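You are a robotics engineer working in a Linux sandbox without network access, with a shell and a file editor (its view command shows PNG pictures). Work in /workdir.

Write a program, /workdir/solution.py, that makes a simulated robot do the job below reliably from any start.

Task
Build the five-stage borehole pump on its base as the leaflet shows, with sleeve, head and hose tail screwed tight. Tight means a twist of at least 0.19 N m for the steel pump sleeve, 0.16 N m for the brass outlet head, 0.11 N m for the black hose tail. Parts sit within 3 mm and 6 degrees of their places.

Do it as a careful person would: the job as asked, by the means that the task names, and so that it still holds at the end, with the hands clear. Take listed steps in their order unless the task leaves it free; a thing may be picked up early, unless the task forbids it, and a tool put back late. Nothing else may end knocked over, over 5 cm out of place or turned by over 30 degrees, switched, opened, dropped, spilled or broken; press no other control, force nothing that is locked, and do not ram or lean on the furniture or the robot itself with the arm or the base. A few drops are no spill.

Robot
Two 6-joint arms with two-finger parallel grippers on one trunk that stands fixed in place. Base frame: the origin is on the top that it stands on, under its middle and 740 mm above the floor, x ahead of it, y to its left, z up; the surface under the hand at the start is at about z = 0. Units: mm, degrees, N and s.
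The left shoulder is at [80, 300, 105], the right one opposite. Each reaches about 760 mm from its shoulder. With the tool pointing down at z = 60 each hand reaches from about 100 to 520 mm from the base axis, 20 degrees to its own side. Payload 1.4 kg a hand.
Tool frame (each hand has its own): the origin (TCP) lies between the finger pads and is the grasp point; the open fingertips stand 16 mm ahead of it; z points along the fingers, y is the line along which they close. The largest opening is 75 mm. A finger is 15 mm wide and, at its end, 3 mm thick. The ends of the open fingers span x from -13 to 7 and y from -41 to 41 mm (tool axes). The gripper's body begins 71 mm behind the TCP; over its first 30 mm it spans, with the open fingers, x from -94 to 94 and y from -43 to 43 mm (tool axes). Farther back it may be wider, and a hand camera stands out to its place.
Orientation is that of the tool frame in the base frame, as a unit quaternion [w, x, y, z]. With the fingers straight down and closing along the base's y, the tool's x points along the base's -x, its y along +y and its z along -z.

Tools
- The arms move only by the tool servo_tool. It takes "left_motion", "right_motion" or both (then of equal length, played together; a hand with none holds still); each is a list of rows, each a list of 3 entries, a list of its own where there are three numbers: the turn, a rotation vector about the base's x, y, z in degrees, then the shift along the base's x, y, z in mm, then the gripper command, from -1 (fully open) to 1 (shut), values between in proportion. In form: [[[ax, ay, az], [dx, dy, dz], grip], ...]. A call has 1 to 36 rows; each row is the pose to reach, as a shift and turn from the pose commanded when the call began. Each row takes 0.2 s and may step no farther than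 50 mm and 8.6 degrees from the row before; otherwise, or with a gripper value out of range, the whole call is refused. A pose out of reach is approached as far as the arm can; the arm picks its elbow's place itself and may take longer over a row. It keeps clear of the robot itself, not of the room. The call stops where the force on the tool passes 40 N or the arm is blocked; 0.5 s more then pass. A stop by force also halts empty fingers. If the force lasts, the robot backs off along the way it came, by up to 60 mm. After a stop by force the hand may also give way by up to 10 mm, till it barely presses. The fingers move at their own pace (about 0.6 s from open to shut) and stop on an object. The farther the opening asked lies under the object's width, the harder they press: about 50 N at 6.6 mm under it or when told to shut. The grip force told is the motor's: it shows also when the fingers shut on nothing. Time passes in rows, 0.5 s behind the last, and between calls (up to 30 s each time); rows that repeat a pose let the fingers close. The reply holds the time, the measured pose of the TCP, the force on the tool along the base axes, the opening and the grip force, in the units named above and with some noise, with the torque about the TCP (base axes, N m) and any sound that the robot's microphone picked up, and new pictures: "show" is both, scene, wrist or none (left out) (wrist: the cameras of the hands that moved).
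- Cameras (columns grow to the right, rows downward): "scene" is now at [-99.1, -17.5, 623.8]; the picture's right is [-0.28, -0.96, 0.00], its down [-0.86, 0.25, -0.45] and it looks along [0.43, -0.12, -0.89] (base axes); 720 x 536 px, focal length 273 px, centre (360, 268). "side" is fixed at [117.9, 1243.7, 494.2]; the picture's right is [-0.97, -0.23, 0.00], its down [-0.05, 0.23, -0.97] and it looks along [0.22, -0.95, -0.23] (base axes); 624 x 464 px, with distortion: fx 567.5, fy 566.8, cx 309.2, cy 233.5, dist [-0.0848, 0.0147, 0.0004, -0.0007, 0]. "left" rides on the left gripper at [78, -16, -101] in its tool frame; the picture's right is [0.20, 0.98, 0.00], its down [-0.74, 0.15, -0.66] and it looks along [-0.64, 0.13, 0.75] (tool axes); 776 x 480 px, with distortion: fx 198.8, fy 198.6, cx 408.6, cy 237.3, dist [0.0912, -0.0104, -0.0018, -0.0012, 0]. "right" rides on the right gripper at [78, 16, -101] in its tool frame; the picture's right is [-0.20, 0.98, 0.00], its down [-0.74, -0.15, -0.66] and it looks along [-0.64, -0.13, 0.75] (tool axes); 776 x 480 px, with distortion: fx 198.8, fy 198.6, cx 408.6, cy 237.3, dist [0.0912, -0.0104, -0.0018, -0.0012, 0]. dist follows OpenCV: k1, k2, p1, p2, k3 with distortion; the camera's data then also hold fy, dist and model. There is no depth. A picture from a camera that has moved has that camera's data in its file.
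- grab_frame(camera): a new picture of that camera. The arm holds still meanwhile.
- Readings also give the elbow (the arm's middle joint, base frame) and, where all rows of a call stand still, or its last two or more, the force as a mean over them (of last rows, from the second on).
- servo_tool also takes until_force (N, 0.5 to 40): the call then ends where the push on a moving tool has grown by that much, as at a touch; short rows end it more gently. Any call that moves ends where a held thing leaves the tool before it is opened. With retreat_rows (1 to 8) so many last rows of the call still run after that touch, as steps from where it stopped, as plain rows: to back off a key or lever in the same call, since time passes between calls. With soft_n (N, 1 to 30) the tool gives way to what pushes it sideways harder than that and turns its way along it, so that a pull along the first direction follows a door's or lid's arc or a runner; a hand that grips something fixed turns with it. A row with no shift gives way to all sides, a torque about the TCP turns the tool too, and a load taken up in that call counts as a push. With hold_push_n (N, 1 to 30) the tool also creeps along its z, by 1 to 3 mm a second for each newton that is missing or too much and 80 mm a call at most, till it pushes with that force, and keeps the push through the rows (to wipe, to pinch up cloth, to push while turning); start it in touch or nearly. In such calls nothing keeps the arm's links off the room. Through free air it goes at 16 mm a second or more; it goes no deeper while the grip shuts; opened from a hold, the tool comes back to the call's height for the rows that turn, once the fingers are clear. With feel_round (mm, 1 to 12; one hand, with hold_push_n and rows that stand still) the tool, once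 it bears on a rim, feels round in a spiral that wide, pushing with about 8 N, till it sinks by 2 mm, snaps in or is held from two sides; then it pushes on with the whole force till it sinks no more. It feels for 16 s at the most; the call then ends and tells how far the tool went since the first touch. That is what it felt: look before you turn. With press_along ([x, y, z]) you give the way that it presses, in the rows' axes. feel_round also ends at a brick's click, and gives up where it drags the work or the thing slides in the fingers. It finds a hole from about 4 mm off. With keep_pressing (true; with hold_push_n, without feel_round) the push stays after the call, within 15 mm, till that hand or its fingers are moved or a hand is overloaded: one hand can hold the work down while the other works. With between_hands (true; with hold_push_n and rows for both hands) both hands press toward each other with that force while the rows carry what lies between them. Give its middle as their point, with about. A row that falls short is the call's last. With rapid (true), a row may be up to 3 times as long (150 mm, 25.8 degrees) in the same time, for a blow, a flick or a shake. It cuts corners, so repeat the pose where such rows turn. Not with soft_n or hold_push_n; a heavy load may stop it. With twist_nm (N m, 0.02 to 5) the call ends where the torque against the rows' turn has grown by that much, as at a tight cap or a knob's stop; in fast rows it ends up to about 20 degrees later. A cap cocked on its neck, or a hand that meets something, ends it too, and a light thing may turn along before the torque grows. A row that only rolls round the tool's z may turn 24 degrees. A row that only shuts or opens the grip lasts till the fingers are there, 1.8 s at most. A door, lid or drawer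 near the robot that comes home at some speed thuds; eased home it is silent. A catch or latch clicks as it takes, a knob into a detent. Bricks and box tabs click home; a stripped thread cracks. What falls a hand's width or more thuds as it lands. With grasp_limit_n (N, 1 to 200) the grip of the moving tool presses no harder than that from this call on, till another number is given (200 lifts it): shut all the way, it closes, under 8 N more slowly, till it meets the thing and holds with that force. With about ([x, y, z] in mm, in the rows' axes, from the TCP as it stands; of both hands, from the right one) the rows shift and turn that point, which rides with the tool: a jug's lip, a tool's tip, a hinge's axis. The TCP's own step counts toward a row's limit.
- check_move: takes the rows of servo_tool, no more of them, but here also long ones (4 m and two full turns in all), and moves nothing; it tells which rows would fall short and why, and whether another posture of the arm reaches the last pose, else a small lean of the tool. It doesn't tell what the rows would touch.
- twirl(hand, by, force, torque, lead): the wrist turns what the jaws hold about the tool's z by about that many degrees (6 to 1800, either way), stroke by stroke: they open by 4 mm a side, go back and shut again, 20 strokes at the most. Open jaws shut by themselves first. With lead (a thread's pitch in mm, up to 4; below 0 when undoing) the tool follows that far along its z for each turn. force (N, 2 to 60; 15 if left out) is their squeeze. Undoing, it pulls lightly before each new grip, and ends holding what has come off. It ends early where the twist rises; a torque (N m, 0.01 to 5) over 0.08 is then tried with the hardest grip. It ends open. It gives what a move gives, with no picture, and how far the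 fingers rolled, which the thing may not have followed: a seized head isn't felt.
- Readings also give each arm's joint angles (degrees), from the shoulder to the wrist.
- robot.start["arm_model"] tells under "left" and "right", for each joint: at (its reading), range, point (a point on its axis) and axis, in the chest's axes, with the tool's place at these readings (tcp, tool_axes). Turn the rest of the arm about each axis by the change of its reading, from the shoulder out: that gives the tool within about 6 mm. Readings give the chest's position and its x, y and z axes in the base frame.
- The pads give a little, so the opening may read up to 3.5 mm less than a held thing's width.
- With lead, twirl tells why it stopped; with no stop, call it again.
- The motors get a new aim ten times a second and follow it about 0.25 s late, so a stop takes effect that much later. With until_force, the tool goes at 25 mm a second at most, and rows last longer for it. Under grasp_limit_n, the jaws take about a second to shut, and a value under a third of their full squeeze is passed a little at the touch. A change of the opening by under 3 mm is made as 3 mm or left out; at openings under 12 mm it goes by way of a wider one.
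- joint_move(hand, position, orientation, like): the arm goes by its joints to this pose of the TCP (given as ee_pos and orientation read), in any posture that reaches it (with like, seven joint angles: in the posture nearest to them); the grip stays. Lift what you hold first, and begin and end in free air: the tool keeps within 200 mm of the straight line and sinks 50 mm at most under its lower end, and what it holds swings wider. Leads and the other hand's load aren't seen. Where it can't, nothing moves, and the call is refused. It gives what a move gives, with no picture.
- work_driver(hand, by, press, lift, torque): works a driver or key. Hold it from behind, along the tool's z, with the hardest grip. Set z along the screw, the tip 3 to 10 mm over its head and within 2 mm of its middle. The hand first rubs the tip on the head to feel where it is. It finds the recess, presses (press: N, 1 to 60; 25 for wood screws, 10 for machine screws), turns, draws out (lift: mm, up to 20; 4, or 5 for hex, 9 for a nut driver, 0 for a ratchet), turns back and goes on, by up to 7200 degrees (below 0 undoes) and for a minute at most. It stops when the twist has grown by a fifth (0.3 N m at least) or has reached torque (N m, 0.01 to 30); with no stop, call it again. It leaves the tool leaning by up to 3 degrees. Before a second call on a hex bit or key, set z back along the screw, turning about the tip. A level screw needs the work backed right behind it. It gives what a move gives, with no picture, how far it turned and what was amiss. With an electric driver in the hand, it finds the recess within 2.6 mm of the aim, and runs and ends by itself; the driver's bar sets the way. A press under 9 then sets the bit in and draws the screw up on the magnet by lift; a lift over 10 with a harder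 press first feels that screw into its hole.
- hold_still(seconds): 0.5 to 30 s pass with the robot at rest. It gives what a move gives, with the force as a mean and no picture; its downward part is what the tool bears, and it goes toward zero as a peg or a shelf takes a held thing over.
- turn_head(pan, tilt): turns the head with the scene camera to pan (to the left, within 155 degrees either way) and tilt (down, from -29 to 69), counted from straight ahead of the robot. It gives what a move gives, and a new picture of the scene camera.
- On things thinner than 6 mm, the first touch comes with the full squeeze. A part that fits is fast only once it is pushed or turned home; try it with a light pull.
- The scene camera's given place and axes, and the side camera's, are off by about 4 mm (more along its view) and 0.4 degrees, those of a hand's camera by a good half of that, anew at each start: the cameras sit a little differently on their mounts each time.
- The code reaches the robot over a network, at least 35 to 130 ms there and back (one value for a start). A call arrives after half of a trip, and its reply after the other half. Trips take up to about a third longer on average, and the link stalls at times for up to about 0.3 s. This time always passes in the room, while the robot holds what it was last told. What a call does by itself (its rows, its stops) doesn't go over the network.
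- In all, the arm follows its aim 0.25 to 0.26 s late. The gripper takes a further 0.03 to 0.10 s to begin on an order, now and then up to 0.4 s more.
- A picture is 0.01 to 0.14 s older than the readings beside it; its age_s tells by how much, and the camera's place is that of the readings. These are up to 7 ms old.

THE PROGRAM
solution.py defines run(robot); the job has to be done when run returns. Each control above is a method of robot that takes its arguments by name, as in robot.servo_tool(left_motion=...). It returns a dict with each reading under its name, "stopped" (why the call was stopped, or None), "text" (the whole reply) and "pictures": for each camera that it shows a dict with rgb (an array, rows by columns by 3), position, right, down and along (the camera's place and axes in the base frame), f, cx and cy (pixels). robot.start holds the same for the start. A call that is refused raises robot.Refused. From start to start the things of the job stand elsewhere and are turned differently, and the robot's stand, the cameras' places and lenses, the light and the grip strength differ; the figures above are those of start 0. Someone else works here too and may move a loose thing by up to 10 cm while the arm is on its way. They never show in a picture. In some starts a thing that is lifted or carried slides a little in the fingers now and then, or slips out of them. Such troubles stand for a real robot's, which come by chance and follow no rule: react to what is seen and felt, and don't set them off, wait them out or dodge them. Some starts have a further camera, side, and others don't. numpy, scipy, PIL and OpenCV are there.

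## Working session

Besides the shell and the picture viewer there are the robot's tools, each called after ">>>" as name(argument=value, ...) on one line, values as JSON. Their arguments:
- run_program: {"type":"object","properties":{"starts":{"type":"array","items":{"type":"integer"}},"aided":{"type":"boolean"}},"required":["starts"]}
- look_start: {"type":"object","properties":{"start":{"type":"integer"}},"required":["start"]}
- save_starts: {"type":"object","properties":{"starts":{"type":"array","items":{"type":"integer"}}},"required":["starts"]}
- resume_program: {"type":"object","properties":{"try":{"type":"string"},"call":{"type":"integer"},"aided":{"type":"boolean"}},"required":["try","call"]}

Start 0 reads:
clock: 0.0
left_ee_pos: [398.1, 294.6, 117.2]
left_orientation: [-0.001, -0.001, 1.0, -0.005]
left_force: [-1.0, 0.1, -0.1]
left_moment: [0.02, -0.02, -0.01]
left_opening: 75.0
left_finger_force: 0.1
left_joint angles: [0.5, 24.7, 0.0, 76.2, 79.2, 89.4, 0.7]
left_elbow: [189.9, 299.0, 344.8]
right_ee_pos: [397.7, -293.7, 125.0]
right_orientation: [-0.005, 0.002, 1.0, 0.007]
right_force: [-0.2, -1.0, -0.8]
right_moment: [-0.01, -0.01, -0.02]
right_opening: 75.0
right_finger_force: 0.1
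right_joint angles: [0.5, 25.3, 0.0, 73.6, 81.7, 89.2, 0.8]
right_elbow: [192.9, -299.0, 343.9]
chest position: [0.0, 0.0, 104.9]
chest axes: [[1.0, 0.0, 0.0], [0.0, 1.0, 0.0], [0.0, 0.0, 1.0]]
head pan, tilt: [-16.0, 63.3]
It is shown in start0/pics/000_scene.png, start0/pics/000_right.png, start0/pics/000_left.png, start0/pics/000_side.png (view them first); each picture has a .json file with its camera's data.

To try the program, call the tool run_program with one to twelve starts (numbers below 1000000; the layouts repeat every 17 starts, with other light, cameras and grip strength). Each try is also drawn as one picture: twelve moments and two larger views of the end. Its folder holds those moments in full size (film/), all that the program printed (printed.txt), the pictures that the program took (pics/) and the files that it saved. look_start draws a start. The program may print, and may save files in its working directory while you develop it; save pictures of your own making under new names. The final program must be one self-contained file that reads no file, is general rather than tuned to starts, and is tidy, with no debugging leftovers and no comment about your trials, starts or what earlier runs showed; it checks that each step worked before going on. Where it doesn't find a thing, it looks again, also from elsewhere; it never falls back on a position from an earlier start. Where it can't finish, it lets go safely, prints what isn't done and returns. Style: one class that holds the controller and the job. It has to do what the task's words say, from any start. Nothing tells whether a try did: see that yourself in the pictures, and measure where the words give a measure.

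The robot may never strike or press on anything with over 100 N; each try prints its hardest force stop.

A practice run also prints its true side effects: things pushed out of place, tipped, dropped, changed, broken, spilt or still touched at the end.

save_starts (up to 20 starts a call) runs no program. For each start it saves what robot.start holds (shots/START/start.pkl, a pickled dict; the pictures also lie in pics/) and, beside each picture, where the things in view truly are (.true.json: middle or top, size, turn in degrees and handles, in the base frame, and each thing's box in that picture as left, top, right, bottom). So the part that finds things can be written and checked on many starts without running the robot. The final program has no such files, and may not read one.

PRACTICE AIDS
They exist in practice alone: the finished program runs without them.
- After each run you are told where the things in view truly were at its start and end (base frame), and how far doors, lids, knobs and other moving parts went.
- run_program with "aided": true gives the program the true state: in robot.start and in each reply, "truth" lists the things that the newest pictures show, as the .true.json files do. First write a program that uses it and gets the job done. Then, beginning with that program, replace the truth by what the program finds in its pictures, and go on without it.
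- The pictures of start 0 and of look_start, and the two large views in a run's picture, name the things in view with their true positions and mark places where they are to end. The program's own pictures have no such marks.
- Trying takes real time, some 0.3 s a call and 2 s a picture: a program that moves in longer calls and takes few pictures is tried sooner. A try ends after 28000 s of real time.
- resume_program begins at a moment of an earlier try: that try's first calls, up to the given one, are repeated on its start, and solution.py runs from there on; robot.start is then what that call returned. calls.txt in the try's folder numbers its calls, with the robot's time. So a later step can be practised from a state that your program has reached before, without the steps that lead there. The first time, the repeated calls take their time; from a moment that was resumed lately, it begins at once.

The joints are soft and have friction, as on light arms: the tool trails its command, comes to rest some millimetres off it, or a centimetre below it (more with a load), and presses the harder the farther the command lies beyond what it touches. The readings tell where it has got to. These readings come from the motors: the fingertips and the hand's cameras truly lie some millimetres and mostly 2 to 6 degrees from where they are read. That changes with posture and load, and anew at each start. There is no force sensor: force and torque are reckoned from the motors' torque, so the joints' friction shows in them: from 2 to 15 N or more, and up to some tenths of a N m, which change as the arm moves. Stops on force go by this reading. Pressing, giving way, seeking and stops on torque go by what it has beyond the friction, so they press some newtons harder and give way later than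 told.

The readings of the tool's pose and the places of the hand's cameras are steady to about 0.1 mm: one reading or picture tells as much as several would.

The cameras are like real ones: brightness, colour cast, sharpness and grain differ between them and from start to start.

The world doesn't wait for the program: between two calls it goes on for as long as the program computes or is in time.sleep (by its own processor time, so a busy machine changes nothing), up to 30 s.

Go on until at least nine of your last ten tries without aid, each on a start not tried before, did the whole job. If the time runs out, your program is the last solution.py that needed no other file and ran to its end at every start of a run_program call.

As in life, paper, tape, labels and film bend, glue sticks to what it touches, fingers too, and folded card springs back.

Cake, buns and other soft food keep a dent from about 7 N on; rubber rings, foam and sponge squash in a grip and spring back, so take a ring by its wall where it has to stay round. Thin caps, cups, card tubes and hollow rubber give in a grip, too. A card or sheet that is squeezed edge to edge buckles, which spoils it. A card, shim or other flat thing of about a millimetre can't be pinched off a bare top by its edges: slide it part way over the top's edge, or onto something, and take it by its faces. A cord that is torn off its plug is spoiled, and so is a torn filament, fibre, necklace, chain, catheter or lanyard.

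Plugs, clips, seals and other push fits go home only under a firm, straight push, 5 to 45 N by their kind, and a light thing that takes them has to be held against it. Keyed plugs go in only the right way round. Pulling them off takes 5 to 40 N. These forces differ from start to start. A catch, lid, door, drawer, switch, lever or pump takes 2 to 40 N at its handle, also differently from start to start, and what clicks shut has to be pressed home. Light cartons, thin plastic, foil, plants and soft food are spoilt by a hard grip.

```bash
cd /workdir; ls -laR . | head -50; cat start0/pics/*.json; nproc; free -g; python3 -c "import cv2, scipy, numpy; print(cv2.__version__, scipy.__version__, numpy.__version__)"; pip list 2>/dev/null
```

```text
.:
total 16
drwxr-xr-x  4 agent agent 4096 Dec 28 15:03 .
drwxr-xr-x 22 root  root  4096 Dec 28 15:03 ..
drwxr-xr-x  2 agent agent 4096 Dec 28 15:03 pics
drwxr-xr-x  3 agent agent 4096 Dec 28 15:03 start0

./pics:
total 8
drwxr-xr-x 2 agent agent 4096 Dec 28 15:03 .
drwxr-xr-x 4 agent agent 4096 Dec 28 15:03 ..

./start0:
total 12
drwxr-xr-x 3 agent agent 4096 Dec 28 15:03 .
drwxr-xr-x 4 agent agent 4096 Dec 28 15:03 ..
drwxr-xr-x 2 agent agent 4096 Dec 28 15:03 pics

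./start0/pics:
total 1824
drwxr-xr-x 2 agent agent   4096 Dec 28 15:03 .
drwxr-xr-x 3 agent agent   4096 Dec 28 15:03 ..
-rw-r--r-- 1 agent agent    275 Jan  1  1970 000_left.json
-rw-r--r-- 1 agent agent 538114 Jan  1  1970 000_left.png
-rw-r--r-- 1 agent agent    277 Jan  1  1970 000_right.json
-rw-r--r-- 1 agent agent 433195 Jan  1  1970 000_right.png
-rw-r--r-- 1 agent agent    196 Jan  1  1970 000_scene.json
-rw-r--r-- 1 agent agent 492773 Jan  1  1970 000_scene.png
-rw-r--r-- 1 agent agent    274 Jan  1  1970 000_side.json
-rw-r--r-- 1 agent agent 371785 Jan  1  1970 000_side.png
{"position": [319.5, 279.7, 218.3], "right": [-0.206, 0.9785, -0.0108], "down": [0.7385, 0.1626, 0.6544], "along": [0.6421, 0.1268, -0.7561], "f": 198.8, "cx": 408.6, "cy": 237.3, "fy": 198.6, "dist": [0.0912, -0.0104, -0.0018, -0.0012, 0], "model": "radial", "age_s": 0.029}{"position": [320.8, -278.6, 226.3], "right": [0.2061, 0.9784, 0.0113], "down": [0.7448, -0.1642, 0.6468], "along": [0.6348, -0.1249, -0.7626], "f": 198.8, "cx": 408.6, "cy": 237.3, "fy": 198.6, "dist": [0.0912, -0.0104, -0.0018, -0.0012, 0], "model": "radial", "age_s": 0.024}{"position": [-99.1, -17.5, 623.8], "right": [-0.2762, -0.9611, 0.0], "down": [-0.8586, 0.2467, -0.4493], "along": [0.4319, -0.1241, -0.8934], "f": 272.6, "cx": 360.0, "cy": 268.0, "age_s": 0.048}{"position": [117.9, 1243.7, 494.2], "right": [-0.9741, -0.2261, 0.0], "down": [-0.053, 0.2283, -0.9722], "along": [0.2198, -0.947, -0.2343], "f": 567.5, "cx": 309.2, "cy": 233.5, "fy": 566.8, "dist": [-0.0848, 0.0147, 0.0004, -0.0007, 0], "model": "radial", "age_s": 0.067}2
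               total        used        free      shared  buff/cache   available
Mem:               3           0           3           0           0           3
Swap:              0           0           0
4.12.0 1.16.1 2.3.5
```

View /workdir/start0/pics/000_scene.png

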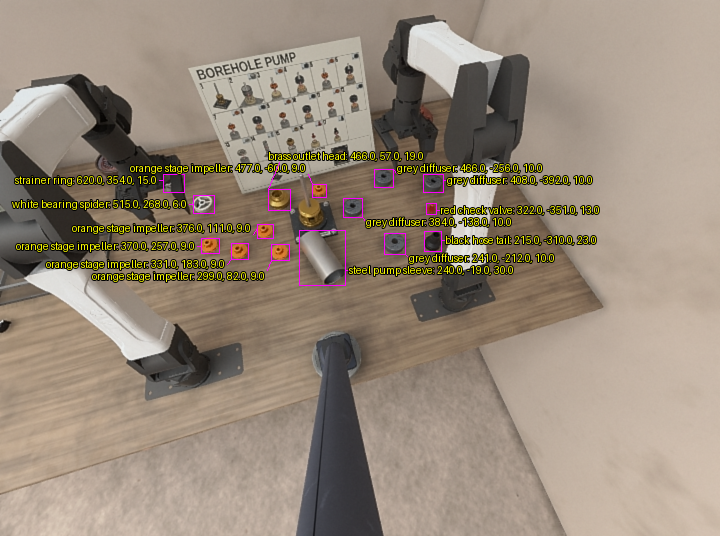

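View /workdir/start0/pics/000_right.png

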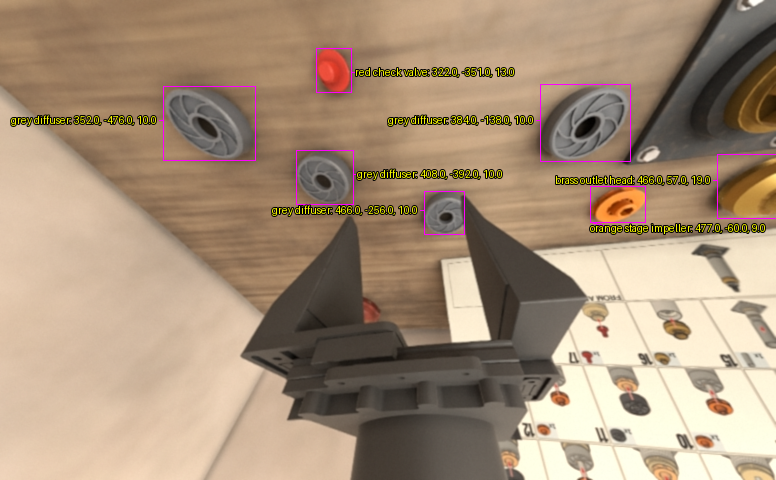

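View /workdir/start0/pics/000_left.png

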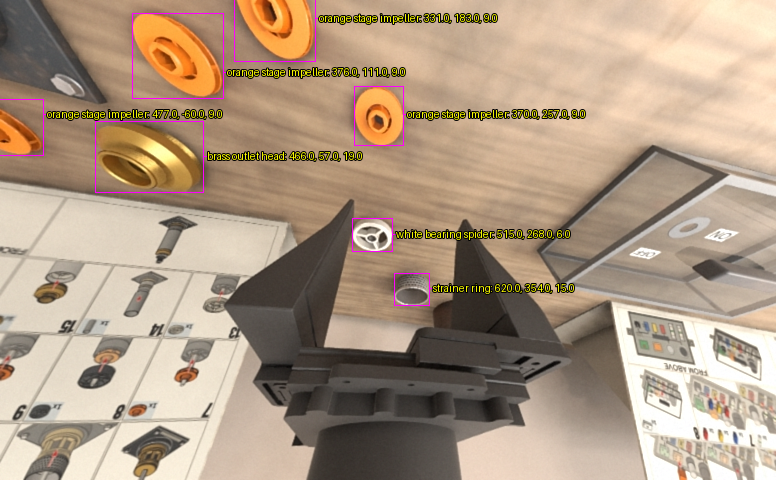

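View /workdir/start0/pics/000_side.png

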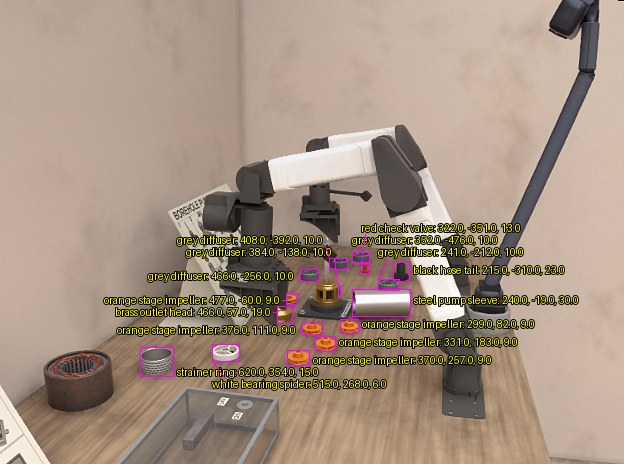

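>>> save_starts(starts=[0,1,2,3,4,5,6,7,8,9,10,11,12,13,14,15,16])

```text
shots/0: start.pkl, pics/000_scene.true.json, pics/000_right.true.json, pics/000_left.true.json, pics/000_side.true.json
shots/1: start.pkl, pics/000_scene.true.json, pics/000_right.true.json, pics/000_left.true.json, pics/000_side.true.json
shots/2: start.pkl, pics/000_scene.true.json, pics/000_right.true.json, pics/000_left.true.json, pics/000_side.true.json
shots/3: start.pkl, pics/000_scene.true.json, pics/000_right.true.json, pics/000_left.true.json, pics/000_side.true.json
shots/4: start.pkl, pics/000_scene.true.json, pics/000_right.true.json, pics/000_left.true.json, pics/000_side.true.json
shots/5: start.pkl, pics/000_scene.true.json, pics/000_right.true.json, pics/000_left.true.json, pics/000_side.true.json
shots/6: start.pkl, pics/000_scene.true.json, pics/000_right.true.json, pics/000_left.true.json, pics/000_side.true.json
shots/7: start.pkl, pics/000_scene.true.json, pics/000_right.true.json, pics/000_left.true.json, pics/000_side.true.json
shots/8: start.pkl, pics/000_scene.true.json, pics/000_right.true.json, pics/000_left.true.json, pics/000_side.true.json
shots/9: start.pkl, pics/000_scene.true.json, pics/000_right.true.json, pics/000_left.true.json, pics/000_side.true.json
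shots/10: start.pkl, pics/000_scene.true.json, pics/000_right.true.json, pics/000_left.true.json, pics/000_side.true.json
shots/11: start.pkl, pics/000_scene.true.json, pics/000_right.true.json, pics/000_left.true.json, pics/000_side.true.json
shots/12: start.pkl, pics/000_scene.true.json, pics/000_right.true.json, pics/000_left.true.json, pics/000_side.true.json
shots/13: start.pkl, pics/000_scene.true.json, pics/000_right.true.json, pics/000_left.true.json, pics/000_side.true.json
shots/14: start.pkl, pics/000_scene.true.json, pics/000_right.true.json, pics/000_left.true.json, pics/000_side.true.json
shots/15: start.pkl, pics/000_scene.true.json, pics/000_right.true.json, pics/000_left.true.json, pics/000_side.true.json
shots/16: start.pkl, pics/000_scene.true.json, pics/000_right.true.json, pics/000_left.true.json, pics/000_side.true.json
```

```bash
cd /workdir; ls -R shots | head -40; cat shots/0/pics/*scene.true.json
```

```text
shots:
0
1
10
11
12
13
14
15
16
2
3
4
5
6
7
8
9

shots/0:
pics
start.pkl

shots/0/pics:
000_left.json
000_left.png
000_left.true.json
000_right.json
000_right.png
000_right.true.json
000_scene.json
000_scene.png
000_scene.true.json
000_side.json
000_side.png
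000_side.true.json

shots/1:
pics
start.pkl
{"time_s": 0.0, "things": [{"name": "strainer ring", "centre": [620.0, 354.0, 15.0], "size": [60.0, 60.0, 30.0], "yaw": -159.0, "tilt": 0, "foot_top_z": [0.0, 30.0], "box": [163, 174, 184, 192]}, {"name": "orange stage impeller", "centre": [477.0, -60.0, 9.0], "size": [41.0, 42.0, 19.0], "yaw": 16.0, "tilt": 0, "foot_top_z": [0.0, 19.0], "box": [312, 184, 326, 197]}, {"name": "grey diffuser", "centre": [241.0, -212.0, 10.0], "size": [54.0, 54.0, 19.0], "yaw": -24.0, "tilt": 0, "foot_top_z": [0.0, 19.0], "box": [384, 233, 405, 254]}, {"name": "orange stage impeller", "centre": [331.0, 183.0, 9.0], "size": [41.0, 42.0, 19.0], "yaw": 170.0, "tilt": 0, "foot_top_z": [0.0, 19.0], "box": [231, 243, 248, 259]}, {"name": "grey diffuser", "centre": [384.0, -138.0, 10.0], "size": [54.0, 54.0, 19.0], "yaw": -103.0, "tilt": 0, "foot_top_z": [0.0, 19.0], "box": [343, 198, 362, 217]}, {"name": "orange stage impeller", "centre": [370.0, 257.0, 9.0], "size": [41.0, 42.0, 19.0], "yaw": 167.0, "tilt": 0, "foot_top_z": [0.0, 19.0], "box": [201, 238, 219, 253]}, {"name": "grey diffuser", "centre": [352.0, -476.0, 10.0], "size": [54.0, 54.0, 19.0], "yaw": 175.0, "tilt": 0, "foot_top_z": [0.0, 19.0]}, {"name": "orange stage impeller", "centre": [376.0, 111.0, 9.0], "size": [41.0, 42.0, 19.0], "yaw": -81.0, "tilt": 0, "foot_top_z": [0.0, 19.0], "box": [257, 224, 273, 238]}, {"name": "grey diffuser", "centre": [408.0, -392.0, 10.0], "size": [54.0, 54.0, 19.0], "yaw": -75.0, "tilt": 0, "foot_top_z": [0.0, 19.0], "box": [423, 174, 443, 192]}, {"name": "orange stage impeller", "centre": [299.0, 82.0, 9.0], "size": [41.0, 42.0, 19.0], "yaw": -155.0, "tilt": 0, "foot_top_z": [0.0, 19.0], "box": [271, 244, 289, 260]}, {"name": "grey diffuser", "centre": [466.0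, -256.0, 10.0], "size": [54.0, 54.0, 19.0], "yaw": 17.0, "tilt": 0, "foot_top_z": [0.0, 19.0], "box": [374, 169, 393, 187]}, {"name": "white bearing spider", "centre": [515.0, 268.0, 6.0], "size": [54.0, 54.0, 12.0], "yaw": -93.0, "tilt": 0, "foot_top_z": [0.0, 12.0], "box": [193, 195, 214, 213]}, {"name": "red check valve", "centre": [322.0, -351.0, 13.0], "size": [26.0, 26.0, 26.0], "yaw": -140.0, "tilt": 0, "foot_top_z": [0.0, 26.0], "box": [426, 203, 436, 214]}, {"name": "steel pump sleeve", "centre": [240.0, -19.0, 30.0], "size": [60.0, 60.0, 127.0], "yaw": -163.0, "tilt": 90, "foot_top_z": [0.0, 60.0], "box": [299, 230, 345, 285]}, {"name": "brass outlet head", "centre": [466.0, 57.0, 19.0], "size": [60.0, 60.0, 38.0], "yaw": -85.0, "tilt": 0, "foot_top_z": [0.0, 38.0], "box": [268, 189, 290, 210]}, {"name": "black hose tail", "centre": [215.0, -310.0, 23.0], "size": [43.0, 43.0, 46.0], "yaw": -154.0, "tilt": 0, "foot_top_z": [0.0, 46.0], "box": [424, 231, 441, 251]}]}
```

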